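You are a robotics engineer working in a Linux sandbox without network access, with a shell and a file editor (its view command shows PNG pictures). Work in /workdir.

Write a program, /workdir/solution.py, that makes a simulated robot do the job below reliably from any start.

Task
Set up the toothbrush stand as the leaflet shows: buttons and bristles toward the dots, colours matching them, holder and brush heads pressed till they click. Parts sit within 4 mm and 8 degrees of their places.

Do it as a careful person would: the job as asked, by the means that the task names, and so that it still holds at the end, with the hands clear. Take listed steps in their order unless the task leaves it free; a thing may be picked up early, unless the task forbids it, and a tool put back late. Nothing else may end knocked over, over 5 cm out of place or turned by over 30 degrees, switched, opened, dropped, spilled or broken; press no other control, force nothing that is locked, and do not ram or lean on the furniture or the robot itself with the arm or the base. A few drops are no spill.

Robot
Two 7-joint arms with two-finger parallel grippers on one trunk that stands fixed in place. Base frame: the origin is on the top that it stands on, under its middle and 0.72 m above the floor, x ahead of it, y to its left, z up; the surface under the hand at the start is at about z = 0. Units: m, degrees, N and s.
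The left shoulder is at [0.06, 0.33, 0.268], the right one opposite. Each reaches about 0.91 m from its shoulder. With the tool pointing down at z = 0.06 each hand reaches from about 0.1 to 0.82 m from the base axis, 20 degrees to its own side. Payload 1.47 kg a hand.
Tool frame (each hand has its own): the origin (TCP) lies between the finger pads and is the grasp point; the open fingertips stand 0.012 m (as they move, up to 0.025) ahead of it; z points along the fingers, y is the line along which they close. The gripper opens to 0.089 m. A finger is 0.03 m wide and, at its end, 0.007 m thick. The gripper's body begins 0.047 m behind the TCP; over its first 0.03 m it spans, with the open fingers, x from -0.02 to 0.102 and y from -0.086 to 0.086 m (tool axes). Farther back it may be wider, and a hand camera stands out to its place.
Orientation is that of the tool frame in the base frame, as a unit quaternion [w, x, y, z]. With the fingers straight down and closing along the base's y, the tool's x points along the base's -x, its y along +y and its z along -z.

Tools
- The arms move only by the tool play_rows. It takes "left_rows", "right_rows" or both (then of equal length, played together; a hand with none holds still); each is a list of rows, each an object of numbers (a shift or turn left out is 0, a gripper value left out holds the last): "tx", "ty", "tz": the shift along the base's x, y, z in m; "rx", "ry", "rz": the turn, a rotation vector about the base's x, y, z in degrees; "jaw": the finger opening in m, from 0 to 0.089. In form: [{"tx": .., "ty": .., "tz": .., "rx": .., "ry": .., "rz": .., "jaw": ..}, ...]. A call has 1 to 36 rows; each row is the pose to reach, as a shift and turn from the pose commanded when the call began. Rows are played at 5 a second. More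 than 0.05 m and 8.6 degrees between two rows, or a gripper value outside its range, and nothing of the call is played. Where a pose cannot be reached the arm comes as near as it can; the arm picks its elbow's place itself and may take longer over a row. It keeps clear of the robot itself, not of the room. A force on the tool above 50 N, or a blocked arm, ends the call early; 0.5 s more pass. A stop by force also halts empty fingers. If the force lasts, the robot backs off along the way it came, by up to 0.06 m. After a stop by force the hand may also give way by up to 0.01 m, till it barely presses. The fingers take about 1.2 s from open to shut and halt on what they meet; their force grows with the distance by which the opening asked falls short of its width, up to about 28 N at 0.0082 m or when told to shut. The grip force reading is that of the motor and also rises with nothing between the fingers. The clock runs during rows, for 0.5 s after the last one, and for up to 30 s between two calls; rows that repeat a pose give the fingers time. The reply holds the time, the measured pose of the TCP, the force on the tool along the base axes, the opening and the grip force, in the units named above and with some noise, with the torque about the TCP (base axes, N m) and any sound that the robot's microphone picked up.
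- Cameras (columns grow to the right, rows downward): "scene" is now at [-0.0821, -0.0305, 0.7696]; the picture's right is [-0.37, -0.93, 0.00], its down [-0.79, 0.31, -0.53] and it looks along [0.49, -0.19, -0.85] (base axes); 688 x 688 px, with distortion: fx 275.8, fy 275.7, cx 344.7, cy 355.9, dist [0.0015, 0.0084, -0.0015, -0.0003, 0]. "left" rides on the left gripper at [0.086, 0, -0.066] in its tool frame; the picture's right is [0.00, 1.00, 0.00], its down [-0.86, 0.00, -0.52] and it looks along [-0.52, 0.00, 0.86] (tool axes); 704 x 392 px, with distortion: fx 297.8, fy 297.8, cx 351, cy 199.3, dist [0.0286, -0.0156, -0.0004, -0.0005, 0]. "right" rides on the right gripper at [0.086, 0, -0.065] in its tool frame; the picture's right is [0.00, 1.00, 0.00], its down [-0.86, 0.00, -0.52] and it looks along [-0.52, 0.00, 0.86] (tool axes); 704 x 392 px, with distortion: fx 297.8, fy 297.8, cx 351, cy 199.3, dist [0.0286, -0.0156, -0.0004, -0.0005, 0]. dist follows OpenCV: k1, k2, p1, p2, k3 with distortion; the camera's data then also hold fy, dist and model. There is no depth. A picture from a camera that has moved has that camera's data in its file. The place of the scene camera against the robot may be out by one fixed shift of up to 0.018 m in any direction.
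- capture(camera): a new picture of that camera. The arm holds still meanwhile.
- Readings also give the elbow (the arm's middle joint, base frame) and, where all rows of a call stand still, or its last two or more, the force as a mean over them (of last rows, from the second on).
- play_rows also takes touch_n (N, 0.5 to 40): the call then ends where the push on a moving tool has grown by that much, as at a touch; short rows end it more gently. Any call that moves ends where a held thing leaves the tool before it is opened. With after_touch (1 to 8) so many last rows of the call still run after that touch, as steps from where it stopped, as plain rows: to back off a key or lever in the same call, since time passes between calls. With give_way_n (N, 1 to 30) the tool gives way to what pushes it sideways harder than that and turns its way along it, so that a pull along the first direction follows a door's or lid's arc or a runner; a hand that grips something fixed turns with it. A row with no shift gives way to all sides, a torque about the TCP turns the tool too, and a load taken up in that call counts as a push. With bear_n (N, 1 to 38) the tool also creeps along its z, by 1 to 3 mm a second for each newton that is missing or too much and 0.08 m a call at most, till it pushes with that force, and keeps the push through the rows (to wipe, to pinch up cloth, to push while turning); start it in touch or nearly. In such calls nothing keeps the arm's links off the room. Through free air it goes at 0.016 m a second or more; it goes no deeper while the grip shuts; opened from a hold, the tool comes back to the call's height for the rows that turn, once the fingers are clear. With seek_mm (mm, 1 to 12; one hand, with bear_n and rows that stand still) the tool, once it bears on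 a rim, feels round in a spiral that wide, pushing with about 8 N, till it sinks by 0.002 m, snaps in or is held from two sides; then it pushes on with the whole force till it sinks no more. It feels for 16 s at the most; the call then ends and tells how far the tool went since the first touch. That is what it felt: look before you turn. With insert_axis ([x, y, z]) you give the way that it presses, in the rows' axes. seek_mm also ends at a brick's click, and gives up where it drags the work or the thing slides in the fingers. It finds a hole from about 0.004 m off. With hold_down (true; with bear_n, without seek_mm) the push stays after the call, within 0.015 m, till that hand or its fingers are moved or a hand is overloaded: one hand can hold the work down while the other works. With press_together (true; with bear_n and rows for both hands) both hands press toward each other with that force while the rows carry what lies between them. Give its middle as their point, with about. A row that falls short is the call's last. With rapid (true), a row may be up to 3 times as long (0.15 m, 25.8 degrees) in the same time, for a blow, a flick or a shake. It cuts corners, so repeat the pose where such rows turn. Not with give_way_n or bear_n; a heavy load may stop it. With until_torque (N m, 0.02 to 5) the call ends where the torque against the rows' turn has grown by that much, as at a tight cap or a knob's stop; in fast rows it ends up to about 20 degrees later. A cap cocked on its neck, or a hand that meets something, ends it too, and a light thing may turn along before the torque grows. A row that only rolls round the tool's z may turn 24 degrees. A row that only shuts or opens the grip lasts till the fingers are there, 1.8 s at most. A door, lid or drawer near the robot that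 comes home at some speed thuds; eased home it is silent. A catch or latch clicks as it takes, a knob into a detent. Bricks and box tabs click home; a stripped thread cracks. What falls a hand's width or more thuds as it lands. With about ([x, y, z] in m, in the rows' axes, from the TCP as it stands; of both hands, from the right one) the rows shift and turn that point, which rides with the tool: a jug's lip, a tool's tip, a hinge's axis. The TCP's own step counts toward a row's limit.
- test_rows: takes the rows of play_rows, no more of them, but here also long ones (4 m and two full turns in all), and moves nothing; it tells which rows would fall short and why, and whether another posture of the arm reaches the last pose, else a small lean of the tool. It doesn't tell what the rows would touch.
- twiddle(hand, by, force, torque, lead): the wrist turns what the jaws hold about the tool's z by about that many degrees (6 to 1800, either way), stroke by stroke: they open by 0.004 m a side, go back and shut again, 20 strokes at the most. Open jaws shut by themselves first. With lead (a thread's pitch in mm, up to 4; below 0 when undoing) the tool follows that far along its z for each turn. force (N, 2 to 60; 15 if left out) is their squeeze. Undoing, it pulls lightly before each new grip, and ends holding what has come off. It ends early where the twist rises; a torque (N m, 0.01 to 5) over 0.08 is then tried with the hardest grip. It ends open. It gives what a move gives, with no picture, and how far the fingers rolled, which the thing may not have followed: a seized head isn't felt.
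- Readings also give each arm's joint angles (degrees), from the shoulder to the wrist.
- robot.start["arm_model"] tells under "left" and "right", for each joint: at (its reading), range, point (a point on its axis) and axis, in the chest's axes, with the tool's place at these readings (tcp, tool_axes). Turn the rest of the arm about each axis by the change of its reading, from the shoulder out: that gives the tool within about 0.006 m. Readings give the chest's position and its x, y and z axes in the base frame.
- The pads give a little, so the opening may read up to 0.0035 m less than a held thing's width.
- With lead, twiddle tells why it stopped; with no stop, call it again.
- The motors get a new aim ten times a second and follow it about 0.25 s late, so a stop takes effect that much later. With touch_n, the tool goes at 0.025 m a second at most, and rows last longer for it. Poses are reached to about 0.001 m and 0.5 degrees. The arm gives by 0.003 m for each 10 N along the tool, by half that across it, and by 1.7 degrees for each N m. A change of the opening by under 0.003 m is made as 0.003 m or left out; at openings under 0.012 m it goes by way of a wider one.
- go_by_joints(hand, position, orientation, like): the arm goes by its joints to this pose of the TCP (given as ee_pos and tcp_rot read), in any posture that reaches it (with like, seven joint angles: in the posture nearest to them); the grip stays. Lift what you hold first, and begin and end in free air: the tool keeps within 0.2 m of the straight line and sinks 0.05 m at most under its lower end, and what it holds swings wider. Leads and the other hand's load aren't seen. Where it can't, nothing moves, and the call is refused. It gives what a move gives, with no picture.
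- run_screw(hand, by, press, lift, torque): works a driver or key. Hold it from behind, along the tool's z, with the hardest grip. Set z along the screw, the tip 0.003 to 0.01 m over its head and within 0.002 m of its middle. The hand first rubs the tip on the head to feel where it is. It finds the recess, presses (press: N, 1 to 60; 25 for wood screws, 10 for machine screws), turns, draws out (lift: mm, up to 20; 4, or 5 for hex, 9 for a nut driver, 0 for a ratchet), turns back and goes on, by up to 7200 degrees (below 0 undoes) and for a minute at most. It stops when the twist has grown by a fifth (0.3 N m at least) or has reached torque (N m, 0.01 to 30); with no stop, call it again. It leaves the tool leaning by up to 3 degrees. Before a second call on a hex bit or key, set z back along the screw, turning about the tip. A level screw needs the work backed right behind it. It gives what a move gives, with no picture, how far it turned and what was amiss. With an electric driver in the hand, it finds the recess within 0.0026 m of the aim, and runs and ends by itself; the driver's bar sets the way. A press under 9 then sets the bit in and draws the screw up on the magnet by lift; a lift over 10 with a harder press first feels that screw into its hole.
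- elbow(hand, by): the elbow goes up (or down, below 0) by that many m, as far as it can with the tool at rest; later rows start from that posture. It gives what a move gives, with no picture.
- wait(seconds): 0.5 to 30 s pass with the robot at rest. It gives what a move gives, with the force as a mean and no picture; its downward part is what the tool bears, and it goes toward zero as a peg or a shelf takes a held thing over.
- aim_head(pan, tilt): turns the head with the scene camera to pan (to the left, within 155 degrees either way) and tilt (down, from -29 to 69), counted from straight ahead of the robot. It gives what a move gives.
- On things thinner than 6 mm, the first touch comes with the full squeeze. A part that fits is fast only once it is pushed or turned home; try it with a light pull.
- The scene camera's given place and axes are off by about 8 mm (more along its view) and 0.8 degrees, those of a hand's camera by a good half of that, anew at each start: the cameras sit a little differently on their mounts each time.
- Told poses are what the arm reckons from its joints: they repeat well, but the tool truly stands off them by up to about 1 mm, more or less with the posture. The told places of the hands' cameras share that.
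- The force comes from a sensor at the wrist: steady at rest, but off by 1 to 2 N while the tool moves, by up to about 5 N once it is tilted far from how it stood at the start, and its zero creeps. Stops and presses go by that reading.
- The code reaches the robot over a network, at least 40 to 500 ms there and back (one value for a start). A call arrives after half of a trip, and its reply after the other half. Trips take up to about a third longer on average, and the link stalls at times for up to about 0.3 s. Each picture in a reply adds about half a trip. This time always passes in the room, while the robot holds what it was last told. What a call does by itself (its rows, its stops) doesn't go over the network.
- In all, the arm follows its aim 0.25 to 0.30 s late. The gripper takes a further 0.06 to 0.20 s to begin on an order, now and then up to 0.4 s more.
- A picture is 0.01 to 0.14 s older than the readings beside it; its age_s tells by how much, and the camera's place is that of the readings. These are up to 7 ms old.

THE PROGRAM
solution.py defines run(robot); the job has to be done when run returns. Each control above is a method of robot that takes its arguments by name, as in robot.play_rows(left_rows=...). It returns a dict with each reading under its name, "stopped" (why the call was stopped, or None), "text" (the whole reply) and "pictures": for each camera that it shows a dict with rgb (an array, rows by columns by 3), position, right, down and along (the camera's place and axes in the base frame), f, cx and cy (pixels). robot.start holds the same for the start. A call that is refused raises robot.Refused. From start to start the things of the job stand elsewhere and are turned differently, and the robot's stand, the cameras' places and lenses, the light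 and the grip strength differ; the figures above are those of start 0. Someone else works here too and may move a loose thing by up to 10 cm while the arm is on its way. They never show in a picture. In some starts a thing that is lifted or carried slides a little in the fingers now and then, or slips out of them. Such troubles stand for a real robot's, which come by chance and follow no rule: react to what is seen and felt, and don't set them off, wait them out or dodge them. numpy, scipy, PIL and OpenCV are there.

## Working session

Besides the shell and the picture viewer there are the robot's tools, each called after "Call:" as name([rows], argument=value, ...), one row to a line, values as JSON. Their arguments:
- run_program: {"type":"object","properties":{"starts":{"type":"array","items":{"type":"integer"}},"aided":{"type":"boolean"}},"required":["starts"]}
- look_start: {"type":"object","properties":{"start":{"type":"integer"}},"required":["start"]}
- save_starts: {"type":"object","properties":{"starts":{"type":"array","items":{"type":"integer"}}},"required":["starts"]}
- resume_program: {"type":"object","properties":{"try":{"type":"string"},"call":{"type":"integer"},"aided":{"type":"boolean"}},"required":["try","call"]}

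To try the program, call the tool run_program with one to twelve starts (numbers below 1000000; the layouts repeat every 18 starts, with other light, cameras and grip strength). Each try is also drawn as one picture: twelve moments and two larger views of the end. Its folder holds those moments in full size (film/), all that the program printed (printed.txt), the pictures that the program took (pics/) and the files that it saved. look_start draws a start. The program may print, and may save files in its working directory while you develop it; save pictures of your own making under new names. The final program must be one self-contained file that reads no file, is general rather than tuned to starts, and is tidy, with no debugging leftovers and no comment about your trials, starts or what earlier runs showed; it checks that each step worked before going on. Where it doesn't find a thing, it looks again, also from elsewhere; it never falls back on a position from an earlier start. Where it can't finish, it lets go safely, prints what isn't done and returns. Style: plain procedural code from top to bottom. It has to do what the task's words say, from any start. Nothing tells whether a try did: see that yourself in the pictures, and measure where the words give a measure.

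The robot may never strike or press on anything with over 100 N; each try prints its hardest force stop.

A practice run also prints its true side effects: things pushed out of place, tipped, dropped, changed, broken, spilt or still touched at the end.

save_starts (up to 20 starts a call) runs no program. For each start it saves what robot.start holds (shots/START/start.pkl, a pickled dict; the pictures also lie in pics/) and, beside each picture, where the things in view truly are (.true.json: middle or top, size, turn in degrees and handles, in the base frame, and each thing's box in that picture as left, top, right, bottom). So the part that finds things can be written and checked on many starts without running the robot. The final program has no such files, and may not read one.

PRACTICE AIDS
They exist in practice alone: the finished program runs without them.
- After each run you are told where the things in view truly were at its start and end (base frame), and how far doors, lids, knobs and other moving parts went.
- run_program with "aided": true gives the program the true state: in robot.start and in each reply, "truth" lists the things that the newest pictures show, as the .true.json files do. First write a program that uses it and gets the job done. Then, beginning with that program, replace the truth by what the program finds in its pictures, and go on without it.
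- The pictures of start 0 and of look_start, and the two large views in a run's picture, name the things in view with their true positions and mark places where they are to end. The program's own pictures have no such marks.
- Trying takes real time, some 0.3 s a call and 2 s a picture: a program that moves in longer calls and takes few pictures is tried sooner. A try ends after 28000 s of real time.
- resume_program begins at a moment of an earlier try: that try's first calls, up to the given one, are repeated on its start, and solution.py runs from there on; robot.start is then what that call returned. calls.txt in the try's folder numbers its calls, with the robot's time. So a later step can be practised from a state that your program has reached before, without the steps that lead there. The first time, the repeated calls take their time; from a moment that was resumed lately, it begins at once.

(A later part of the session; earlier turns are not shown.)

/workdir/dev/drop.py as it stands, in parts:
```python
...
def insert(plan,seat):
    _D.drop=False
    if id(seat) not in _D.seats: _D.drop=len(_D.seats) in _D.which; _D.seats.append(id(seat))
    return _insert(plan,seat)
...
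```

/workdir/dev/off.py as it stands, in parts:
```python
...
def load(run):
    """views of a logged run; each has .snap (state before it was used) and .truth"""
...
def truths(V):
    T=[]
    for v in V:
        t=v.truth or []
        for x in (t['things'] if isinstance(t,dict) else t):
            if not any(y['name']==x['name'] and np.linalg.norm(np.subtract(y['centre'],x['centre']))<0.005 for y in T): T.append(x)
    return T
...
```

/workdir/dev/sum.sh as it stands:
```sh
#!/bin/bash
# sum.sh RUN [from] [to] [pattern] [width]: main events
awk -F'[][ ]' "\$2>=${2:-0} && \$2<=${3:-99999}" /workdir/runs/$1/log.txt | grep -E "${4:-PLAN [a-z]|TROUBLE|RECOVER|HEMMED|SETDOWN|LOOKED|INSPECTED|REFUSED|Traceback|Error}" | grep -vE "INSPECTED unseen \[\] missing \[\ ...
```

Call:
run_program(starts=[1,2,4,6,7,9,11,12,13,15,16,17], aided=true)

```text
start 1: the program ran to its end; ended at 689 s after 421 calls; force stops 0; side effects: none; picture: runs/018_start1/film.png
truly, at the start (base frame, m): toothbrush base middle [0.366, 0.19, 0.013], turned 44.0 degrees; toothbrush handle middle [0.27, 0.059, 0.07], turned -139.0 degrees; colour ring middle [0.643, 0.55, 0.004], turned 117.0 degrees; bristle cover middle [0.377, 0.577, 0.013], turned -36.0 degrees; toothbrush handle middle [0.201, 0.05, 0.07], turned -117.0 degrees; colour ring middle [0.494, 0.421, 0.004], turned -151.0 degrees; bristle cover middle [0.47, 0.46, 0.013], turned -129.0 degrees; toothbrush handle middle [0.169, -0.03, 0.07], turned -99.0 degrees; colour ring middle [0.662, 0.328, 0.004], turned 179.0 degrees; bristle cover middle [0.509, 0.644, 0.013], turned 129.0 degrees; toothbrush handle middle [0.11, 0.018, 0.07], turned -107.0 degrees; colour ring middle [0.616, 0.444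, 0.012], turned 70.0 degrees; bristle cover middle [0.723, 0.322, 0.013], turned -82.0 degrees; tooth tumbler middle [0.313, 0.349, 0.038], turned -134.0 degrees; mint paste tube middle [0.249, -0.033, 0.056], turned 47.0 degrees; sand timer middle [0.288, -0.081, 0.038], turned 97.0 degrees
truly, at the end (base frame, m): toothbrush base middle [0.366, 0.19, 0.013], turned 44.0 degrees; toothbrush handle middle [0.18, -0.075, 0.07], turned 10.0 degrees; colour ring middle [0.643, 0.55, 0.004], turned 117.0 degrees; bristle cover middle [0.377, 0.577, 0.013], turned -36.0 degrees; toothbrush handle middle [0.406, 0.19, 0.078], turned 43.0 degrees; colour ring middle [0.494, 0.421, 0.004], turned -151.0 degrees; bristle cover middle [0.47, 0.46, 0.013], turned -129.0 degrees; toothbrush handle middle [0.324, 0.109, 0.078], turned 42.0 degrees; colour ring middle [0.662, 0.328, 0.004], turned 179.0 degrees; bristle cover middle [0.509, 0.644, 0.013], turned 129.0 degrees; toothbrush handle middle [0.365, 0.15, 0.078], turned 42.0 degrees; colour ring middle [0.616, 0.444, 0.012], turned 70.0 degrees; bristle cover middle [0.723, 0.322, 0.013], turned -82.0 degrees; tooth tumbler middle [0.289, 0.158, 0.054], turned -177.0 degrees; toothbrush head middle [0.635, 0.409, 0.042], turned -131.0 degrees; toothbrush head middle [0.598, 0.367, 0.042], turned -131.0 degrees
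forced drop
the left arm can't get out of the way
the left arm can't get out of the way
the left arm can't get out of the way
Not done: handle, blue ring, red ring, yellow ring, purple ring, head, head, head, head, blue cover, red cover, yellow cover, purple cover

start 2: the program ran to its end; ended at 3247 s after 1599 calls; force stops 0; side effects: none; picture: runs/018_start2/film.png
truly, at the start (base frame, m): toothbrush base middle [0.288, 0.293, 0.013], turned 136.0 degrees; toothbrush handle middle [0.33, 0.081, 0.07], turned -111.0 degrees; colour ring middle [0.433, 0.288, 0.004], turned 136.0 degrees; bristle cover middle [0.403, 0.517, 0.013], turned -155.0 degrees; toothbrush handle middle [0.259, 0.083, 0.07], turned -143.0 degrees; colour ring middle [0.354, 0.408, 0.004], turned 87.0 degrees; bristle cover middle [0.347, 0.474, 0.013], turned 32.0 degrees; toothbrush handle middle [0.189, 0.024, 0.07], turned -117.0 degrees; colour ring middle [0.715, 0.276, 0.004], turned -146.0 degrees; bristle cover middle [0.642, 0.328, 0.013], turned 127.0 degrees; toothbrush handle middle [0.095, 0.013, 0.07], turned -119.0 degrees; colour ring middle [0.372, 0.364, 0.004], turned -176.0 degrees; bristle cover middle [0.664, 0.559, 0.013], turned 124.0 degrees; tooth tumbler middle [0.223, 0.181, 0.038], turned -68.0 degrees; mint paste tube middle [0.254, -0.045, 0.056], turned 77.0 degrees; sand timer middle [0.154, 0.086, 0.038], turned -138.0 degrees
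truly, at the end (base frame, m): toothbrush base middle [0.288, 0.293, 0.013], turned 136.0 degrees; toothbrush handle middle [0.33, 0.081, 0.07], turned -111.0 degrees; colour ring middle [0.433, 0.288, 0.004], turned 136.0 degrees; bristle cover middle [0.403, 0.517, 0.013], turned -155.0 degrees; toothbrush handle middle [0.259, 0.083, 0.07], turned -143.0 degrees; colour ring middle [0.354, 0.408, 0.004], turned 87.0 degrees; bristle cover middle [0.347, 0.474, 0.013], turned 32.0 degrees; toothbrush handle middle [0.189, 0.024, 0.07], turned -117.0 degrees; colour ring middle [0.715, 0.276, 0.004], turned -146.0 degrees; bristle cover middle [0.642, 0.328, 0.013], turned 127.0 degrees; toothbrush handle middle [0.095, 0.013, 0.07], turned -119.0 degrees; colour ring middle [0.372, 0.364, 0.004], turned -176.0 degrees; bristle cover middle [0.664, 0.559, 0.013], turned 124.0 degrees; tooth tumbler middle [0.223, 0.181, 0.038], turned -68.0 degrees; mint paste tube middle [0.254, -0.045, 0.056], turned 77.0 degrees; sand timer middle [0.154, 0.086, 0.038], turned -138.0 degrees
the right hand was stopped on its way
the right hand was stopped on its way
the right hand was stopped on its way
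the right hand was stopped on its way
the right hand was stopped on its way
the right hand was stopped on its way
the right hand was stopped on its way
the right hand was stopped on its way
the right hand was stopped on its way
the right hand was stopped on its way
the right hand was stopped on its way
the right hand was stopped on its way
the right hand was stopped on its way
the right hand was stopped on its way
the right hand was stopped on its way
the right hand was stopped on its way
the right hand was stopped on its way
the right hand was stopped on its way
the right hand was stopped on its way
the right hand was stopped on its way
the right hand was stopped on its way
the right hand was stopped on its way
the right hand was stopped on its way
the right hand was stopped on its way
the right hand was stopped on its way
the right hand was stopped on its way
the right hand was stopped on its way
Not done: holder, timer, tube, tumbler, handle, handle, handle, handle, blue ring, red ring, yellow ring, purple ring, head, head, head, head, blue cover, red cover, yellow cover, purple cover

start 4: the program ran to its end; ended at 864 s after 456 calls; force stops 0; side effects: none; picture: runs/018_start4/film.png
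truly, at the start (base frame, m): toothbrush base middle [0.287, 0.344, 0.013], turned -45.0 degrees; toothbrush handle middle [0.286, 0.171, 0.07], turned -123.0 degrees; colour ring middle [0.358, 0.562, 0.004], turned -120.0 degrees; bristle cover middle [0.637, 0.594, 0.013], turned 62.0 degrees; toothbrush handle middle [0.279, 0.084, 0.07], turned -131.0 degrees; colour ring middle [0.479, 0.559, 0.004], turned 54.0 degrees; bristle cover middle [0.379, 0.481, 0.013], turned 158.0 degrees; toothbrush handle middle [0.207, 0.068, 0.07], turned -150.0 degrees; colour ring middle [0.408, 0.38, 0.004], turned -25.0 degrees; bristle cover middle [0.727, 0.286, 0.013], turned 127.0 degrees; toothbrush handle middle [0.095, -0.023, 0.07], turned -162.0 degrees; colour ring middle [0.339, 0.458, 0.004], turned -39.0 degrees; bristle cover middle [0.674, 0.361, 0.013], turned -82.0 degrees; tooth tumbler middle [0.434, 0.191, 0.038], turned 88.0 degrees; mint paste tube middle [0.242, 0.119, 0.056], turned 36.0 degrees; sand timer middle [0.135, 0.231, 0.038], turned 42.0 degrees
truly, at the end (base frame, m): toothbrush base middle [0.287, 0.344, 0.013], turned -45.0 degrees; toothbrush handle middle [0.286, 0.171, 0.07], turned -123.0 degrees; colour ring middle [0.358, 0.562, 0.004], turned -120.0 degrees; bristle cover middle [0.637, 0.594, 0.013], turned 62.0 degrees; toothbrush handle middle [0.279, 0.084, 0.07], turned -131.0 degrees; colour ring middle [0.479, 0.559, 0.004], turned 54.0 degrees; bristle cover middle [0.379, 0.481, 0.013], turned 158.0 degrees; toothbrush handle middle [0.21, -0.091, 0.07], turned -69.0 degrees; colour ring middle [0.408, 0.38, 0.004], turned -25.0 degrees; bristle cover middle [0.727, 0.286, 0.013], turned 127.0 degrees; toothbrush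 handle middle [0.095, -0.023, 0.07], turned -162.0 degrees; colour ring middle [0.339, 0.458, 0.004], turned -39.0 degrees; bristle cover middle [0.674, 0.361, 0.013], turned -82.0 degrees; tooth tumbler middle [0.434, 0.191, 0.038], turned 88.0 degrees; mint paste tube middle [0.329, 0.347, 0.082], turned 134.0 degrees; sand timer middle [0.17, 0.264, 0.012], turned 129.0 degrees
forced drop
forced drop
the left hand was stopped on its way
Not done: timer, tumbler, handle, handle, handle, handle, blue ring, red ring, yellow ring, purple ring, head, head, head, head, blue cover, red cover, yellow cover, purple cover

start 6: the program ran to its end; ended at 1424 s after 926 calls; force stops 0; side effects: none; picture: runs/018_start6/film.png
truly, at the start (base frame, m): toothbrush base middle [0.382, 0.255, 0.013], turned -127.0 degrees; toothbrush handle middle [0.238, 0.148, 0.07], turned -97.0 degrees; colour ring middle [0.549, 0.426, 0.012], turned 38.0 degrees; bristle cover middle [0.426, 0.508, 0.013], turned 36.0 degrees; toothbrush handle middle [0.242, 0.066, 0.07], turned -135.0 degrees; colour ring middle [0.612, 0.617, 0.004], turned -100.0 degrees; bristle cover middle [0.517, 0.511, 0.013], turned -32.0 degrees; toothbrush handle middle [0.184, -0.024, 0.07], turned -100.0 degrees; colour ring middle [0.777, 0.389, 0.004], turned -96.0 degrees; bristle cover middle [0.51, 0.71, 0.013], turned 59.0 degrees; toothbrush handle middle [0.139, -0.056, 0.07], turned -143.0 degrees; colour ring middle [0.509, 0.209, 0.004], turned 36.0 degrees; bristle cover middle [0.395, 0.433, 0.013], turned 4.0 degrees; tooth tumbler middle [0.281, -0.045, 0.038], turned 63.0 degrees; mint paste tube middle [0.183, 0.272, 0.056], turned 102.0 degrees; sand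 timer middle [0.274, 0.358, 0.038], turned 152.0 degrees
truly, at the end (base frame, m): toothbrush base middle [0.382, 0.255, 0.013], turned -127.0 degrees; toothbrush handle middle [0.343, 0.249, 0.078], turned -129.0 degrees; colour ring middle [0.413, 0.341, 0.127], turned 27.0 degrees; bristle cover middle [0.411, 0.343, 0.188], turned 52.0 degrees; toothbrush handle middle [0.413, 0.341, 0.078], turned -128.0 degrees; colour ring middle [0.378, 0.295, 0.127], turned -131.0 degrees; bristle cover middle [0.376, 0.297, 0.188], turned -128.0 degrees; toothbrush handle middle [0.307, 0.203, 0.078], turned -128.0 degrees; colour ring middle [0.342, 0.25, 0.127], turned -117.0 degrees; bristle cover middle [0.34, 0.252, 0.188], turned 52.0 degrees; toothbrush handle middle [0.378, 0.295, 0.078], turned -128.0 degrees; colour ring middle [0.308, 0.204, 0.127], turned 13.0 degrees; bristle cover middle [0.305, 0.205, 0.188], turned -127.0 degrees; tooth tumbler middle [0.455, 0.298, 0.054], turned 144.0 degrees; mint paste tube middle [0.39, 0.214, 0.082], turned -128.0 degrees; sand timer middle [0.36, 0.174, 0.058], turned 115.0 degrees
forced drop
forced drop
forced drop
the purple cover is not where it was
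The toothbrush stand is set up.

start 7: the program ran to its end; ended at 1575 s after 895 calls; force stops 0; side effects: none; picture: runs/018_start7/film.png
truly, at the start (base frame, m): toothbrush base middle [0.371, 0.265, 0.013], turned -135.0 degrees; toothbrush handle middle [0.168, 0.165, 0.07], turned -114.0 degrees; colour ring middle [0.437, 0.564, 0.004], turned 149.0 degrees; bristle cover middle [0.684, 0.308, 0.013], turned 25.0 degrees; toothbrush handle middle [0.259, 0.048, 0.07], turned -112.0 degrees; colour ring middle [0.712, 0.432, 0.004], turned 117.0 degrees; bristle cover middle [0.394, 0.548, 0.013], turned 151.0 degrees; toothbrush handle middle [0.233, 0.13, 0.07], turned -129.0 degrees; colour ring middle [0.206, 0.308, 0.004], turned -158.0 degrees; bristle cover middle [0.727, 0.382, 0.013], turned -112.0 degrees; toothbrush handle middle [0.155, 0.079, 0.07], turned -121.0 degrees; colour ring middle [0.774, 0.484, 0.004], turned 23.0 degrees; bristle cover middle [0.399, 0.128, 0.013], turned -41.0 degrees; tooth tumbler middle [0.226, -0.08, 0.038], turned -41.0 degrees; mint paste tube middle [0.095, 0.231, 0.056], turned -174.0 degrees; sand timer middle [0.3, -0.031, 0.038], turned 77.0 degrees
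truly, at the end (base frame, m): toothbrush base middle [0.371, 0.265, 0.013], turned -135.0 degrees; toothbrush handle middle [0.29, 0.224, 0.078], turned -136.0 degrees; colour ring middle [0.413, 0.346, 0.127], turned 119.0 degrees; bristle cover middle [0.412, 0.349, 0.188], turned -135.0 degrees; toothbrush handle middle [0.372, 0.306, 0.078], turned -136.0 degrees; colour ring middle [0.372, 0.306, 0.127], turned 100.0 degrees; bristle cover middle [0.104, 0.42, 0.008], turned -79.0 degrees; toothbrush handle middle [0.413, 0.347, 0.078], turned -135.0 degrees; colour ring middle [0.331, 0.264, 0.127], turned -166.0 degrees; bristle cover middle [0.52, 0.207, 0.008], turned 10.0 degrees; toothbrush handle middle [0.331, 0.265, 0.078], turned -138.0 degrees; colour ring middle [0.29, 0.224, 0.127], turned -17.0 degrees; bristle cover middle [0.287, 0.226, 0.188], turned -135.0 degrees; tooth tumbler middle [0.449, 0.299, 0.054], turned 17.0 degrees; mint paste tube middle [0.374, 0.223, 0.082], turned -136.0 degrees; sand timer middle [0.338, 0.188, 0.058], turned 109.0 degrees
forced drop
forced drop
the left hand was stopped on its way
forced drop
Not done: red cover, yellow cover

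start 9: the program ran to its end; ended at 356 s after 220 calls; force stops 0; side effects: none; picture: runs/018_start9/film.png
truly, at the start (base frame, m): toothbrush base middle [0.388, 0.254, 0.013], turned -135.0 degrees; toothbrush handle middle [0.29, 0.075, 0.07], turned -147.0 degrees; colour ring middle [0.717, 0.407, 0.004], turned -125.0 degrees; bristle cover middle [0.704, 0.513, 0.013], turned 169.0 degrees; toothbrush handle middle [0.232, 0.117, 0.07], turned -133.0 degrees; colour ring middle [0.644, 0.38, 0.004], turned -36.0 degrees; bristle cover middle [0.489, 0.54, 0.013], turned -103.0 degrees; toothbrush handle middle [0.278, -0.028, 0.07], turned -153.0 degrees; colour ring middle [0.272, 0.507, 0.004], turned -126.0 degrees; bristle cover middle [0.301, 0.42, 0.013], turned -37.0 degrees; toothbrush handle middle [0.073, 0.035, 0.07], turned -165.0 degrees; colour ring middle [0.557, 0.623, 0.004], turned -88.0 degrees; bristle cover middle [0.379, 0.592, 0.013], turned -156.0 degrees; tooth tumbler middle [0.162, 0.144, 0.038], turned -76.0 degrees; mint paste tube middle [0.201, -0.032, 0.056], turned 122.0 degrees; sand timer middle [0.198, 0.271, 0.038], turned -48.0 degrees
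truly, at the end (base frame, m): toothbrush base middle [0.388, 0.254, 0.013], turned -135.0 degrees; toothbrush handle middle [0.29, 0.075, 0.07], turned -147.0 degrees; colour ring middle [0.717, 0.407, 0.004], turned -125.0 degrees; bristle cover middle [0.704, 0.513, 0.013], turned 169.0 degrees; toothbrush handle middle [0.232, 0.117, 0.07], turned -133.0 degrees; colour ring middle [0.644, 0.38, 0.004], turned -36.0 degrees; bristle cover middle [0.489, 0.54, 0.013], turned -103.0 degrees; toothbrush handle middle [0.278, -0.028, 0.07], turned -153.0 degrees; colour ring middle [0.272, 0.507, 0.004], turned -126.0 degrees; bristle cover middle [0.301, 0.42, 0.013], turned -37.0 degrees; toothbrush handle middle [0.073, 0.035, 0.07], turned -165.0 degrees; colour ring middle [0.557, 0.623, 0.004], turned -88.0 degrees; bristle cover middle [0.379, 0.592, 0.013], turned -156.0 degrees; tooth tumbler middle [0.162, 0.144, 0.038], turned -76.0 degrees; mint paste tube middle [0.201, -0.032, 0.056], turned 122.0 degrees; sand timer middle [0.436, 0.706, 0.038], turned 29.0 degrees
forced drop
Not done: holder, timer, tube, tumbler, handle, handle, handle, handle, blue ring, red ring, yellow ring, purple ring, head, head, head, head, blue cover, red cover, yellow cover, purple cover

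start 11: the program ran to its end; ended at 2892 s after 1383 calls; force stops 0; side effects: none; picture: runs/018_start11/film.png
truly, at the start (base frame, m): toothbrush base middle [0.328, 0.395, 0.013], turned -47.0 degrees; toothbrush handle middle [0.397, 0.137, 0.07], turned -162.0 degrees; colour ring middle [0.753, 0.363, 0.004], turned -49.0 degrees; bristle cover middle [0.706, 0.31, 0.013], turned -161.0 degrees; toothbrush handle middle [0.305, 0.154, 0.07], turned -156.0 degrees; colour ring middle [0.487, 0.658, 0.004], turned -149.0 degrees; bristle cover middle [0.437, 0.202, 0.013], turned 112.0 degrees; toothbrush handle middle [0.207, 0.044, 0.07], turned -130.0 degrees; colour ring middle [0.36, 0.534, 0.004], turned 112.0 degrees; bristle cover middle [0.497, 0.461, 0.013], turned 161.0 degrees; toothbrush handle middle [0.27, 0.01, 0.07], turned -169.0 degrees; colour ring middle [0.512, 0.292, 0.004], turned 88.0 degrees; bristle cover middle [0.534, 0.521, 0.013], turned 163.0 degrees; tooth tumbler middle [0.287, 0.253, 0.038], turned -69.0 degrees; mint paste tube middle [0.147, -0.03, 0.056], turned 52.0 degrees; sand timer middle [0.168, 0.263, 0.038], turned 149.0 degrees
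truly, at the end (base frame, m): toothbrush base middle [0.328, 0.395, 0.013], turned -47.0 degrees; toothbrush handle middle [0.368, 0.312, 0.078], turned -48.0 degrees; colour ring middle [0.248, 0.438, 0.127], turned -27.0 degrees; bristle cover middle [0.706, 0.31, 0.013], turned -161.0 degrees; toothbrush handle middle [0.328, 0.354, 0.078], turned -50.0 degrees; colour ring middle [0.287, 0.396, 0.127], turned -179.0 degrees; bristle cover middle [0.437, 0.202, 0.013], turned 112.0 degrees; toothbrush handle middle [0.248, 0.438, 0.078], turned -44.0 degrees; colour ring middle [0.328, 0.355, 0.127], turned 89.0 degrees; bristle cover middle [0.42, 0.585, 0.013], turned -146.0 degrees; toothbrush handle middle [0.287, 0.396, 0.078], turned -48.0 degrees; colour ring middle [0.368, 0.312, 0.127], turned 89.0 degrees; bristle cover middle [0.534, 0.521, 0.013], turned 163.0 degrees; tooth tumbler middle [0.297, 0.473, 0.054], turned -13.0 degrees; mint paste tube middle [0.37, 0.396, 0.082], turned 133.0 degrees; sand timer middle [0.405, 0.36, 0.058], turned -168.0 degrees
forced drop
forced drop
the head is not where it was
the head is not where it was
the head is not where it was
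the head is not where it was
the head is not where it was
the head is not where it was
the head is not where it was
the head is not where it was
the head is not where it was
the head is not where it was
the head is not where it was
the head is not where it was
the head is not where it was
the head is not where it was
the head is not where it was
the head is not where it was
the head is not where it was
the head is not where it was
the head is not where it was
Not done: head, blue cover, red cover, yellow cover, purple cover

start 12: the program ran to its end; ended at 990 s after 552 calls; force stops 0; side effects: none; picture: runs/018_start12/film.png
truly, at the start (base frame, m): toothbrush base middle [0.262, -0.37, 0.013], turned -46.0 degrees; toothbrush handle middle [0.485, -0.368, 0.07], turned -66.0 degrees; colour ring middle [0.342, -0.263, 0.004], turned 123.0 degrees; bristle cover middle [0.124, -0.265, 0.013], turned 110.0 degrees; toothbrush handle middle [0.437, -0.439, 0.07], turned -69.0 degrees; colour ring middle [0.376, -0.082, 0.004], turned -51.0 degrees; bristle cover middle [0.44, -0.224, 0.013], turned -41.0 degrees; toothbrush handle middle [0.643, -0.387, 0.07], turned -66.0 degrees; colour ring middle [0.372, -0.324, 0.004], turned 124.0 degrees; bristle cover middle [0.205, -0.125, 0.013], turned 45.0 degrees; toothbrush handle middle [0.634, -0.509, 0.07], turned -23.0 degrees; colour ring middle [0.364, 0.095, 0.004], turned -78.0 degrees; bristle cover middle [0.279, -0.195, 0.013], turned 157.0 degrees; tooth tumbler middle [0.535, -0.468, 0.038], turned 21.0 degrees; mint paste tube middle [0.459, -0.302, 0.056], turned -72.0 degrees; sand timer middle [0.565, -0.312, 0.038], turned 133.0 degrees
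truly, at the end (base frame, m): toothbrush base middle [0.262, -0.37, 0.013], turned -46.0 degrees; toothbrush handle middle [0.394, -0.361, 0.012], turned 65.0 degrees; colour ring middle [0.342, -0.263, 0.004], turned 123.0 degrees; bristle cover middle [0.347, -0.608, 0.013], turned -15.0 degrees; toothbrush handle middle [0.465, -0.409, 0.012], turned -25.0 degrees; colour ring middle [0.376, -0.082, 0.004], turned -51.0 degrees; bristle cover middle [0.44, -0.224, 0.013], turned -41.0 degrees; toothbrush handle middle [0.181, -0.328, 0.078], turned -46.0 degrees; colour ring middle [0.525, -0.57, 0.004], turned 122.0 degrees; bristle cover middle [0.205, -0.125, 0.013], turned 45.0 degrees; toothbrush handle middle [0.221, -0.369, 0.078], turned -46.0 degrees; colour ring middle [0.364, 0.095, 0.004], turned -78.0 degrees; bristle cover middle [0.279, -0.195, 0.013], turned 157.0 degrees; tooth tumbler middle [0.231, -0.293, 0.054], turned 39.0 degrees; mint paste tube middle [0.304, -0.369, 0.082], turned -46.0 degrees; sand timer middle [0.34, -0.404, 0.058], turned 121.0 degrees
the right hand was stopped on its way
the right hand was stopped on its way
the right hand was stopped on its way
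forced drop
forced drop
Not done: handle, handle, blue ring, red ring, yellow ring, purple ring, head, head, head, head, blue cover, red cover, yellow cover, purple cover

start 13: the program ran to its end; ended at 1363 s after 809 calls; force stops 0; side effects: none; picture: runs/018_start13/film.png
truly, at the start (base frame, m): toothbrush base middle [0.3, -0.195, 0.013], turned -45.0 degrees; toothbrush handle middle [0.444, -0.306, 0.07], turned -36.0 degrees; colour ring middle [0.214, -0.257, 0.004], turned -57.0 degrees; bristle cover middle [0.25, 0.157, 0.013], turned -137.0 degrees; toothbrush handle middle [0.543, -0.309, 0.07], turned -72.0 degrees; colour ring middle [0.073, -0.148, 0.004], turned 171.0 degrees; bristle cover middle [0.281, -0.041, 0.013], turned -112.0 degrees; toothbrush handle middle [0.513, -0.401, 0.07], turned -64.0 degrees; colour ring middle [0.109, 0.229, 0.004], turned -78.0 degrees; bristle cover middle [0.034, 0.109, 0.013], turned -25.0 degrees; toothbrush handle middle [0.513, -0.484, 0.07], turned -25.0 degrees; colour ring middle [0.124, -0.018, 0.012], turned -169.0 degrees; bristle cover middle [0.133, -0.195, 0.013], turned 5.0 degrees; tooth tumbler middle [0.274, -0.365, 0.038], turned -117.0 degrees; mint paste tube middle [0.589, -0.441, 0.056], turned 164.0 degrees; sand timer middle [0.604, -0.313, 0.038], turned 46.0 degrees
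truly, at the end (base frame, m): toothbrush base middle [0.3, -0.195, 0.013], turned -45.0 degrees; toothbrush handle middle [0.301, -0.235, 0.078], turned -45.0 degrees; colour ring middle [0.218, -0.154, 0.127], turned 32.0 degrees; bristle cover middle [0.25, 0.157, 0.013], turned -137.0 degrees; toothbrush handle middle [0.218, -0.154, 0.078], turned -43.0 degrees; colour ring middle [0.26, -0.195, 0.127], turned 117.0 degrees; bristle cover middle [0.375, -0.479, 0.013], turned 155.0 degrees; toothbrush handle middle [0.26, -0.195, 0.078], turned -45.0 degrees; bristle cover middle [0.034, 0.109, 0.013], turned -25.0 degrees; toothbrush handle middle [0.342, -0.276, 0.078], turned -45.0 degrees; colour ring middle [0.343, -0.277, 0.127], turned 141.0 degrees; bristle cover middle [0.133, -0.195, 0.013], turned 5.0 degrees; tooth tumbler middle [0.266, -0.117, 0.054], turned -57.0 degrees; mint paste tube middle [0.342, -0.193, 0.082], turned 135.0 degrees; sand timer middle [0.378, -0.228, 0.058], turned 59.0 degrees; toothbrush head middle [0.258, -0.196, 0.165], turned -46.0 degrees
the fingers did not get down to the red cover
forced drop
the fingers did not get down to the purple ring
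forced drop
the head is not where it was
Not done: head, blue cover, red cover, yellow cover, purple cover

start 15: the program ran to its end; ended at 1432 s after 911 calls; force stops 0; side effects: none; picture: runs/018_start15/film.png
truly, at the start (base frame, m): toothbrush base middle [0.382, -0.268, 0.013], turned -43.0 degrees; toothbrush handle middle [0.542, -0.358, 0.07], turned -56.0 degrees; colour ring middle [0.119, 0.066, 0.004], turned 50.0 degrees; bristle cover middle [0.208, -0.261, 0.013], turned -174.0 degrees; toothbrush handle middle [0.601, -0.384, 0.07], turned -70.0 degrees; colour ring middle [0.141, -0.235, 0.004], turned -114.0 degrees; bristle cover middle [0.318, 0.079, 0.013], turned -106.0 degrees; toothbrush handle middle [0.571, -0.422, 0.07], turned -54.0 degrees; colour ring middle [0.118, -0.005, 0.012], turned 76.0 degrees; bristle cover middle [0.077, -0.072, 0.013], turned 44.0 degrees; toothbrush handle middle [0.652, -0.499, 0.07], turned -41.0 degrees; colour ring middle [-0.007, -0.16, 0.004], turned -54.0 degrees; bristle cover middle [0.438, -0.183, 0.013], turned -11.0 degrees; tooth tumbler middle [0.515, -0.452, 0.038], turned -136.0 degrees; mint paste tube middle [0.359, -0.576, 0.056], turned -154.0 degrees; sand timer middle [0.625, -0.533, 0.038], turned -29.0 degrees
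truly, at the end (base frame, m): toothbrush base middle [0.382, -0.268, 0.013], turned -43.0 degrees; toothbrush handle middle [0.342, -0.269, 0.078], turned -43.0 degrees; colour ring middle [0.301, -0.229, 0.127], turned -7.0 degrees; bristle cover middle [0.298, -0.231, 0.188], turned 137.0 degrees; toothbrush handle middle [0.3, -0.229, 0.078], turned -43.0 degrees; colour ring middle [0.343, -0.269, 0.127], turned 177.0 degrees; bristle cover middle [0.34, -0.272, 0.188], turned 136.0 degrees; toothbrush handle middle [0.384, -0.308, 0.078], turned -45.0 degrees; colour ring middle [0.385, -0.308, 0.127], turned 13.0 degrees; bristle cover middle [0.382, -0.311, 0.188], turned -43.0 degrees; toothbrush handle middle [0.427, -0.348, 0.078], turned -45.0 degrees; colour ring middle [0.426, -0.348, 0.127], turned -99.0 degrees; bristle cover middle [0.424, -0.35, 0.188], turned -42.0 degrees; tooth tumbler middle [0.347, -0.192, 0.054], turned -45.0 degrees; mint paste tube middle [0.425, -0.264, 0.082], turned 136.0 degrees; sand timer middle [0.461, -0.298, 0.058], turned -13.0 degrees
forced drop
forced drop
the fingers missed the yellow ring
forced drop
The toothbrush stand is set up.

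start 16: the program ran to its end; ended at 1289 s after 823 calls; force stops 0; side effects: none; picture: runs/018_start16/film.png
truly, at the start (base frame, m): toothbrush base middle [0.315, 0.357, 0.013], turned -131.0 degrees; toothbrush handle middle [0.301, 0.079, 0.07], turned -95.0 degrees; colour ring middle [0.446, 0.285, 0.004], turned -43.0 degrees; bristle cover middle [0.674, 0.358, 0.013], turned 133.0 degrees; toothbrush handle middle [0.234, 0.183, 0.07], turned -170.0 degrees; colour ring middle [0.404, 0.506, 0.004], turned -100.0 degrees; bristle cover middle [0.541, 0.286, 0.013], turned 150.0 degrees; toothbrush handle middle [0.145, 0.067, 0.07], turned -138.0 degrees; colour ring middle [0.496, 0.34, 0.004], turned -109.0 degrees; bristle cover middle [0.579, 0.539, 0.013], turned -28.0 degrees; toothbrush handle middle [0.206, 0.106, 0.07], turned -113.0 degrees; colour ring middle [0.741, 0.373, 0.004], turned -172.0 degrees; bristle cover middle [0.596, 0.603, 0.013], turned -82.0 degrees; tooth tumbler middle [0.357, 0.129, 0.038], turned -73.0 degrees; mint paste tube middle [0.214, -0.094, 0.056], turned 13.0 degrees; sand timer middle [0.16, 0.26, 0.038], turned -132.0 degrees
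truly, at the end (base frame, m): toothbrush base middle [0.315, 0.357, 0.013], turned -131.0 degrees; toothbrush handle middle [0.237, 0.31, 0.078], turned -131.0 degrees; colour ring middle [0.352, 0.441, 0.127], turned -19.0 degrees; bristle cover middle [0.349, 0.444, 0.188], turned -131.0 degrees; toothbrush handle middle [0.352, 0.441, 0.078], turned -131.0 degrees; colour ring middle [0.313, 0.398, 0.127], turned -111.0 degrees; bristle cover middle [0.311, 0.4, 0.188], turned 49.0 degrees; toothbrush handle middle [0.313, 0.398, 0.078], turned -131.0 degrees; colour ring middle [0.275, 0.354, 0.127], turned -84.0 degrees; bristle cover middle [0.273, 0.356, 0.188], turned -131.0 degrees; toothbrush handle middle [0.275, 0.354, 0.078], turned -132.0 degrees; colour ring middle [0.237, 0.311, 0.127], turned 176.0 degrees; bristle cover middle [0.235, 0.312, 0.188], turned -131.0 degrees; tooth tumbler middle [0.39, 0.396, 0.054], turned -23.0 degrees; mint paste tube middle [0.32, 0.316, 0.082], turned 48.0 degrees; sand timer middle [0.288, 0.278, 0.058], turned -118.0 degrees
forced drop
forced drop
forced drop
the left hand was stopped on its way
The toothbrush stand is set up.

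start 17: the program ran to its end; ended at 559 s after 325 calls; force stops 0; side effects: none; picture: runs/018_start17/film.png
truly, at the start (base frame, m): toothbrush base middle [0.378, 0.272, 0.013], turned -131.0 degrees; toothbrush handle middle [0.277, 0.123, 0.07], turned -123.0 degrees; colour ring middle [0.603, 0.585, 0.004], turned 154.0 degrees; bristle cover middle [0.402, 0.58, 0.013], turned 133.0 degrees; toothbrush handle middle [0.247, 0.029, 0.07], turned -144.0 degrees; colour ring middle [0.55, 0.275, 0.004], turned 39.0 degrees; bristle cover middle [0.28, 0.412, 0.013], turned 88.0 degrees; toothbrush handle middle [0.078, 0.106, 0.07], turned -167.0 degrees; colour ring middle [0.292, 0.366, 0.004], turned -44.0 degrees; bristle cover middle [0.486, 0.611, 0.013], turned 34.0 degrees; toothbrush handle middle [0.184, 0.039, 0.07], turned -175.0 degrees; colour ring middle [0.437, 0.444, 0.004], turned 174.0 degrees; bristle cover middle [0.439, 0.536, 0.013], turned 6.0 degrees; tooth tumbler middle [0.333, 0.053, 0.038], turned -124.0 degrees; mint paste tube middle [0.221, -0.057, 0.056], turned 106.0 degrees; sand timer middle [0.107, -0.108, 0.038], turned -167.0 degrees
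truly, at the end (base frame, m): toothbrush base middle [0.378, 0.272, 0.013], turned -131.0 degrees; toothbrush handle middle [0.277, 0.123, 0.07], turned -123.0 degrees; colour ring middle [0.603, 0.585, 0.004], turned 154.0 degrees; bristle cover middle [0.402, 0.58, 0.013], turned 133.0 degrees; toothbrush handle middle [0.247, 0.029, 0.07], turned -144.0 degrees; colour ring middle [0.55, 0.275, 0.004], turned 39.0 degrees; bristle cover middle [0.28, 0.412, 0.013], turned 88.0 degrees; toothbrush handle middle [0.078, 0.106, 0.07], turned -167.0 degrees; colour ring middle [0.292, 0.366, 0.004], turned -44.0 degrees; bristle cover middle [0.486, 0.611, 0.013], turned 34.0 degrees; toothbrush handle middle [0.184, 0.039, 0.07], turned -175.0 degrees; colour ring middle [0.437, 0.444, 0.004], turned 174.0 degrees; bristle cover middle [0.439, 0.536, 0.013], turned 6.0 degrees; tooth tumbler middle [0.438, 0.118, 0.026], turned -44.0 degrees; mint paste tube middle [0.383, 0.23, 0.082], turned -131.0 degrees; sand timer middle [0.35, 0.192, 0.058], turned -105.0 degrees
forced drop
forced drop
Not done: tumbler, handle, handle, handle, handle, blue ring, red ring, yellow ring, purple ring, head, head, head, head, blue cover, red cover, yellow cover, purple cover
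```

```bash
cd /workdir; P='FORCED|PLAN [a-z]|TROUBLE|HEMMED|SETDOWN|LOOKED|RELAY|REFUSED|Traceback|Error'; for s in 1 9 17; do echo == $s; dev/sum.sh 018_start$s 0 9999 "$P" 140 | tail -14; done; echo == 2; dev/sum.sh 018_start2 0 260 "$P" 140
```

```text
== 1
[418 669s] TROUBLE in travel : there is no free way for the left hand
[418 669s] TROUBLE in travel : there is no free way for the left hand
[418 669s] TROUBLE in travel : there is no free way for the left hand
[418 669s] TROUBLE in travel : there is no free way for the left hand
[418 669s] TROUBLE in travel : there is no free way for the left hand
[418 669s] TROUBLE in travel : there is no free way for the left hand
[418 669s] TROUBLE in look_again : the left arm can't get out of the way
[420 682s] TROUBLE in travel : there is no free way for the left hand
[420 682s] TROUBLE in travel : there is no free way for the left hand
[420 682s] TROUBLE in travel : there is no free way for the left hand
[420 682s] TROUBLE in travel : there is no free way for the left hand
[420 682s] TROUBLE in travel : there is no free way for the left hand
[420 682s] TROUBLE in travel : there is no free way for the left hand
[420 682s] TROUBLE in look_again : the left arm can't get out of the way
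== 9
[110 174s] FORCED DROP holder 9 19 [266.2 285.4 100.6] y-56.5 t12.3
[112 177s] TROUBLE in insert : forced drop
[128 204s] LOOKED missing []
[128 204s] RELAY? holder [268.7 294.6 36. ] y-67.1 t0.0
[128 204s] RELAY? holder [268.7 294.6 36. ] y-67.1 t0.0
[128 204s] RELAY? timer [197.8 271.2 0. ] y-1.6 t0.0
[130 204s] PLAN timer 1998 left w23 cost3.6 pick[15 -23 8 166 24] place[53 45 8 167 24]
[140 230s] SETDOWN timer [435. 705. 0.] y75.0 t0.0
[166 271s] LOOKED missing []
[166 271s] RELAY? holder [268.7 294.6 36. ] y-67.1 t0.0
[182 294s] RELAY? holder [267. 292.8 36. ] y-67.4 t0.0
[182 294s] RELAY? holder [267. 292.8 36. ] y-67.4 t0.0
[198 320s] RELAY? holder [266. 291.4 36. ] y-68.1 t0.0
[198 320s] RELAY? holder [266. 291.4 36. ] y-68.1 t0.0
== 17
[242 388s] PLAN tumbler 505 left w57 cost0.0 pick[39 -45 8 226 0] place[39 -3 9 232 0]
[254 410s] FORCED DROP tumbler 8 19 [373.4 99. 170.4] y11.1 t0.2
[256 413s] TROUBLE in insert : forced drop
[271 436s] LOOKED missing []
[271 436s] RELAY? tumbler [411.5 92.2 24.5] y45.1 t86.5
[271 436s] RELAY? tumbler [411.5 92.2 24.5] y45.1 t86.5
[287 472s] HEMMED ['tumbler'] 1
[287 472s] RELAY? tumbler [411.3 92.2 24.5] y45.1 t86.5
[287 472s] RELAY? tumbler [411.3 92.2 24.5] y45.1 t86.5
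[287 472s] RELAY? tumbler [411.3 92.2 24.5] y45.1 t86.5
[302 511s] HEMMED ['tumbler'] 1
[302 511s] RELAY? tumbler [411.4 92.3 24.5] y45.2 t86.5
[302 511s] RELAY? tumbler [411.4 92.3 24.5] y45.2 t86.5
[302 511s] RELAY? tumbler [411.4 92.3 24.5] y45.2 t86.5
== 2
[96 149s] RELAY? holder [95.8 123.7 -0. ] y57.5 t0.0
[106 192s] PLAN holder 70 right w46 cost12.7 pick[46 85 5 338 -30] place[24 68 5 339 -30]
[114 217s] TROUBLE in travel : the right hand was stopped on its way
[140 270s] TROUBLE in travel : there is no free way for the left hand
[146 282s] LOOKED missing []
[146 282s] RELAY? holder [95.7 123.8 -0. ] y57.6 t0.0
[161 306s] PLAN holder 70 right w46 cost14.7 pick[46 85 5 338 -30] place[24 68 5 339 -30]
[168 329s] TROUBLE in travel : the right hand was stopped on its way
[194 382s] TROUBLE in travel : there is no free way for the left hand
[200 394s] LOOKED missing []
[200 394s] RELAY? holder [95.7 124. -0. ] y57.6 t0.0
[215 418s] PLAN holder 70 right w46 cost16.7 pick[46 86 5 338 -30] place[24 68 5 339 -30]
[222 441s] TROUBLE in travel : the right hand was stopped on its way
[248 494s] TROUBLE in travel : there is no free way for the left hand
[254 506s] LOOKED missing []
[254 506s] RELAY? holder [95.8 123.8 -0. ] y57.6 t0.0
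```

```bash
cd /workdir; dev/sum.sh 018_start9 96 130 'FORCED|search|PLAN|TAKE|look|GRIP' 170; cat dev/show.py; python - <<'EOF'
import sys; sys.path.insert(0,'dev')
from off import *
V=load('018_start9')
for t in truths(V):
    if 'holder' in t['name']: print(t)
print([v.id for v in V])
EOF
```

```text
[96 124s] look left
[96 124s] search rack [0. 0. 0.] y0.0 t0.0 cpu0.6 0.77/0.72[582. 437.] 0.43/0.43[537. 394.] 0.43/0.37[632. 487.] 0.28/0.35[581. 360.]
[96 124s] search holder [0. 0. 0.] y0.0 t0.0 cpu2.5 0.52/0.92[229. 352.] 0.34/0.32[-136. -392.] 0.34/0.29[193. 358.]
[96 124s] search tumbler [0. 0. 0.] y0.0 t0.0 cpu2.7 0.47/0.79[161. 145.]
[96 124s] search tube [0. 0. 0.] y0.0 t0.0 cpu7.2 0.36/0.68[201. -32.]
[96 124s] search timer [0. 0. 0.] y0.0 t0.0 cpu2.5 0.61/0.80[198. 272.] 0.13/0.37[953. 686.] 0.13/0.77[1031. 740.]
[96 124s] search handle [0. 0. 0.] y0.0 t0.0 cpu6.0 0.58/0.95[277. -28.] 0.58/0.97[290. 76.] 0.57/0.93[232. 117.] 0.44/0.86[73. 35.] 0.32/0.63[70. 35.] 0.31/0.86[73. 35.]
[96 124s] search head [0. 0. 0.] y0.0 t0.0 cpu5.4 0.51/0.53[624. 436.] 0.49/0.42[543. 357.] 0.49/0.57[663. 474.] 0.48/0.46[583. 396.]
[96 124s] search head [0. 0. 8.] y0.0 t0.0 cpu1.3 0.49/0.77[663. 475.] 0.48/0.77[623. 436.] 0.48/0.74[583. 396.] 0.48/0.71[543. 357.]
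[96 124s] search blue cover [0. 0. 0.] y0.0 t0.0 cpu1.3 0.70/0.47[718. 408.] 0.64/0.88[703. 513.] 0.23/0.88[703. 513.]
[96 124s] search blue ring [0. 0. 0.] y0.0 t0.0 cpu1.0 0.84/0.94[716. 406.] 0.22/0.61[708. 520.] 0.15/0.69[707. 516.]
[96 124s] search blue ring [0. 0. 8.] y0.0 t0.0 cpu0.1 0.63/0.34[712. 406.] 0.15/0.55[706. 515.] 0.14/0.41[698. 505.]
[96 124s] search red cover [0. 0. 0.] y0.0 t0.0 cpu1.2 0.80/0.95[488. 539.] 0.67/0.45[647. 379.] 0.17/0.94[488. 539.]
[96 124s] search red ring [0. 0. 0.] y0.0 t0.0 cpu1.2 0.88/0.96[644. 380.] 0.21/0.33[488. 547.]
[96 124s] search red ring [0. 0. 8.] y0.0 t0.0 cpu0.2 0.74/0.52[644. 380.] 0.13/0.36[489. 547.] 0.11/0.64[485. 539.]
[96 124s] search yellow cover [0. 0. 0.] y0.0 t0.0 cpu1.3 0.75/0.94[301. 420.] 0.47/0.36[272. 509.] 0.22/0.49[301. 423.]
[96 124s] search yellow ring [0. 0. 0.] y0.0 t0.0 cpu1.1 0.68/0.97[272. 507.]
[96 124s] search purple cover [0. 0. 0.] y0.0 t0.0 cpu1.4 0.71/0.89[379. 592.] 0.68/0.45[555. 625.] 0.30/0.88[379. 592.] 0.30/0.90[379. 592.]
[96 124s] search purple ring [0. 0. 0.] y0.0 t0.0 cpu1.0 0.84/0.97[557. 623.] 0.22/0.37[373. 602.]
[98 124s] PLAN holder 1 left w46 cost3.7 pick[16 8 5 167 12] place[34 -22 6 76 12]
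[98 124s] TAKE holder [228.6 352.5 0. ] y-9.5 t0.0
[103 164s] look left
[108 171s] look left
[108 171s] GRIP holder d[-0.4 0.1 0.2] r[0. -0.1 -0. ] s0.99
[110 174s] FORCED DROP holder 9 19 [266.2 285.4 100.6] y-56.5 t12.3
[119 190s] look left
[123 196s] look left
[128 204s] look left
[128 204s] search holder [0. 0. 0.] y0.0 t0.0 cpu0.7 0.60/0.34[268. 294.]
[128 204s] search holder [-18. 0. 23.] y90.0 t90.0 cpu0.6 0.48/0.39[289. 298.]
[128 204s] search holder [-18. 0. 23.] y-90.0 t90.0 cpu0.6 0.48/0.39[289. 298.]
[128 204s] search holder [-0. 0. 36.] y180.0 t0.0 cpu0.4 0.60/0.46[269. 295.] 0.42/0.26[277. 272.] 0.38/0.27[259. 319.]
[128 204s] search holder [-0. 0. 62.] y180.0 t0.0 cpu0.4 0.48/0.37[269. 290.]
[128 204s] PLAN [] 0 None
[128 204s] PLAN [] 0 None
[128 204s] PLAN [] 0 None
[128 204s] PLAN [] 0 None
[128 204s] PLAN [] 0 None
[128 204s] PLAN [] 0 None
[128 204s] PLAN [] 0 None
[128 204s] PLAN [] 0 None
[128 204s] PLAN [] 0 None
[128 204s] PLAN [] 0 None
[128 204s] PLAN [] 0 None
[128 204s] PLAN [] 0 None
[128 204s] PLAN [] 0 None
[128 204s] PLAN [] 0 None
[128 204s] PLAN [] 0 None
[128 204s] PLAN [] 0 None
[130 204s] PLAN timer 1998 left w23 cost3.6 pick[15 -23 8 166 24] place[53 45 8 167 24]
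[130 204s] TAKE timer [197.8 271.2 0. ] y-1.6 t0.0
"""show.py run id[:names] ... : draws fitted outlines (state after the fits = next snapshot when asked by +) """
import sys; sys.path.insert(0,'/workdir/dev')
from off import *
V=load(sys.argv[1]); ims=[]
scale=float(os.environ.get('S',2)); box=[int(x) for x in os.environ.get('B','200,0,504,392').split(',')]
for a in sys.argv[2:]:
    k=[v.id for v in V].index(int(a.rstrip('+r'))); v=V[k]
    restore(V[min(k+1,len(V)-1)].snap if a.endswith('+') else v.snap)
    if state.held and v.snap['held'] is not None: state.held.pose=chain(v.tool,state.grip)
    near=[t for t in state.things[3:] if distance(t.pose[0][:2],v.tool[0][:2])<.06 or t.name=='base'] if not a.endswith('r') else []
    im=draw(v,near,scale,False)[::-1,::-1]; im=np.ascontiguousarray(im[int(box[1]*scale):int(box[3]*scale),int(box[0]*scale):int(box[2]*scale)][::-1,::-1])
    cv2.putText(im,a,(5,20),0,.7,(0,255,255),2); ims.append(im)
pack(ims,'/workdir/tmp/a.png',int(os.environ.get('W',1640)))
[9, 14, 19, 24, 29, 36, 41, 46, 58, 63, 67, 81, 86, 91, 96, 103, 108, 119, 123, 128, 135, 140, 147, 157, 161, 166, 173, 177, 182, 188, 193, 198, 204, 208, 213]
```

View /workdir/runs/018_start9/film.png

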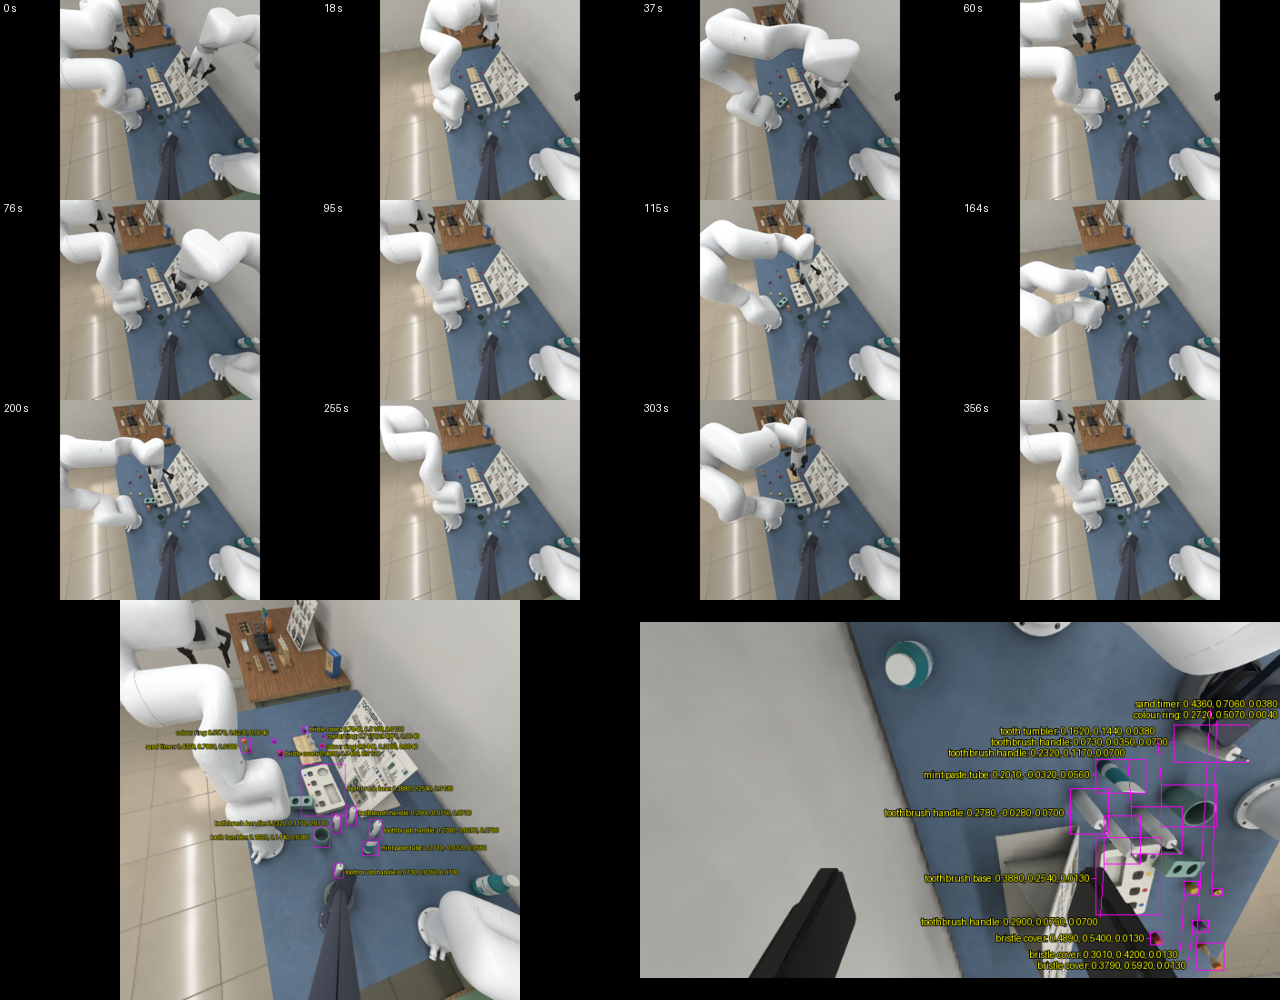

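```bash
cd /workdir; S=1.5 B=150,0,560,392 W=1900 python dev/show.py 018_start9 119r 123r 128r; cp tmp/a.png tmp/b.png
```

```text
(no output)
```

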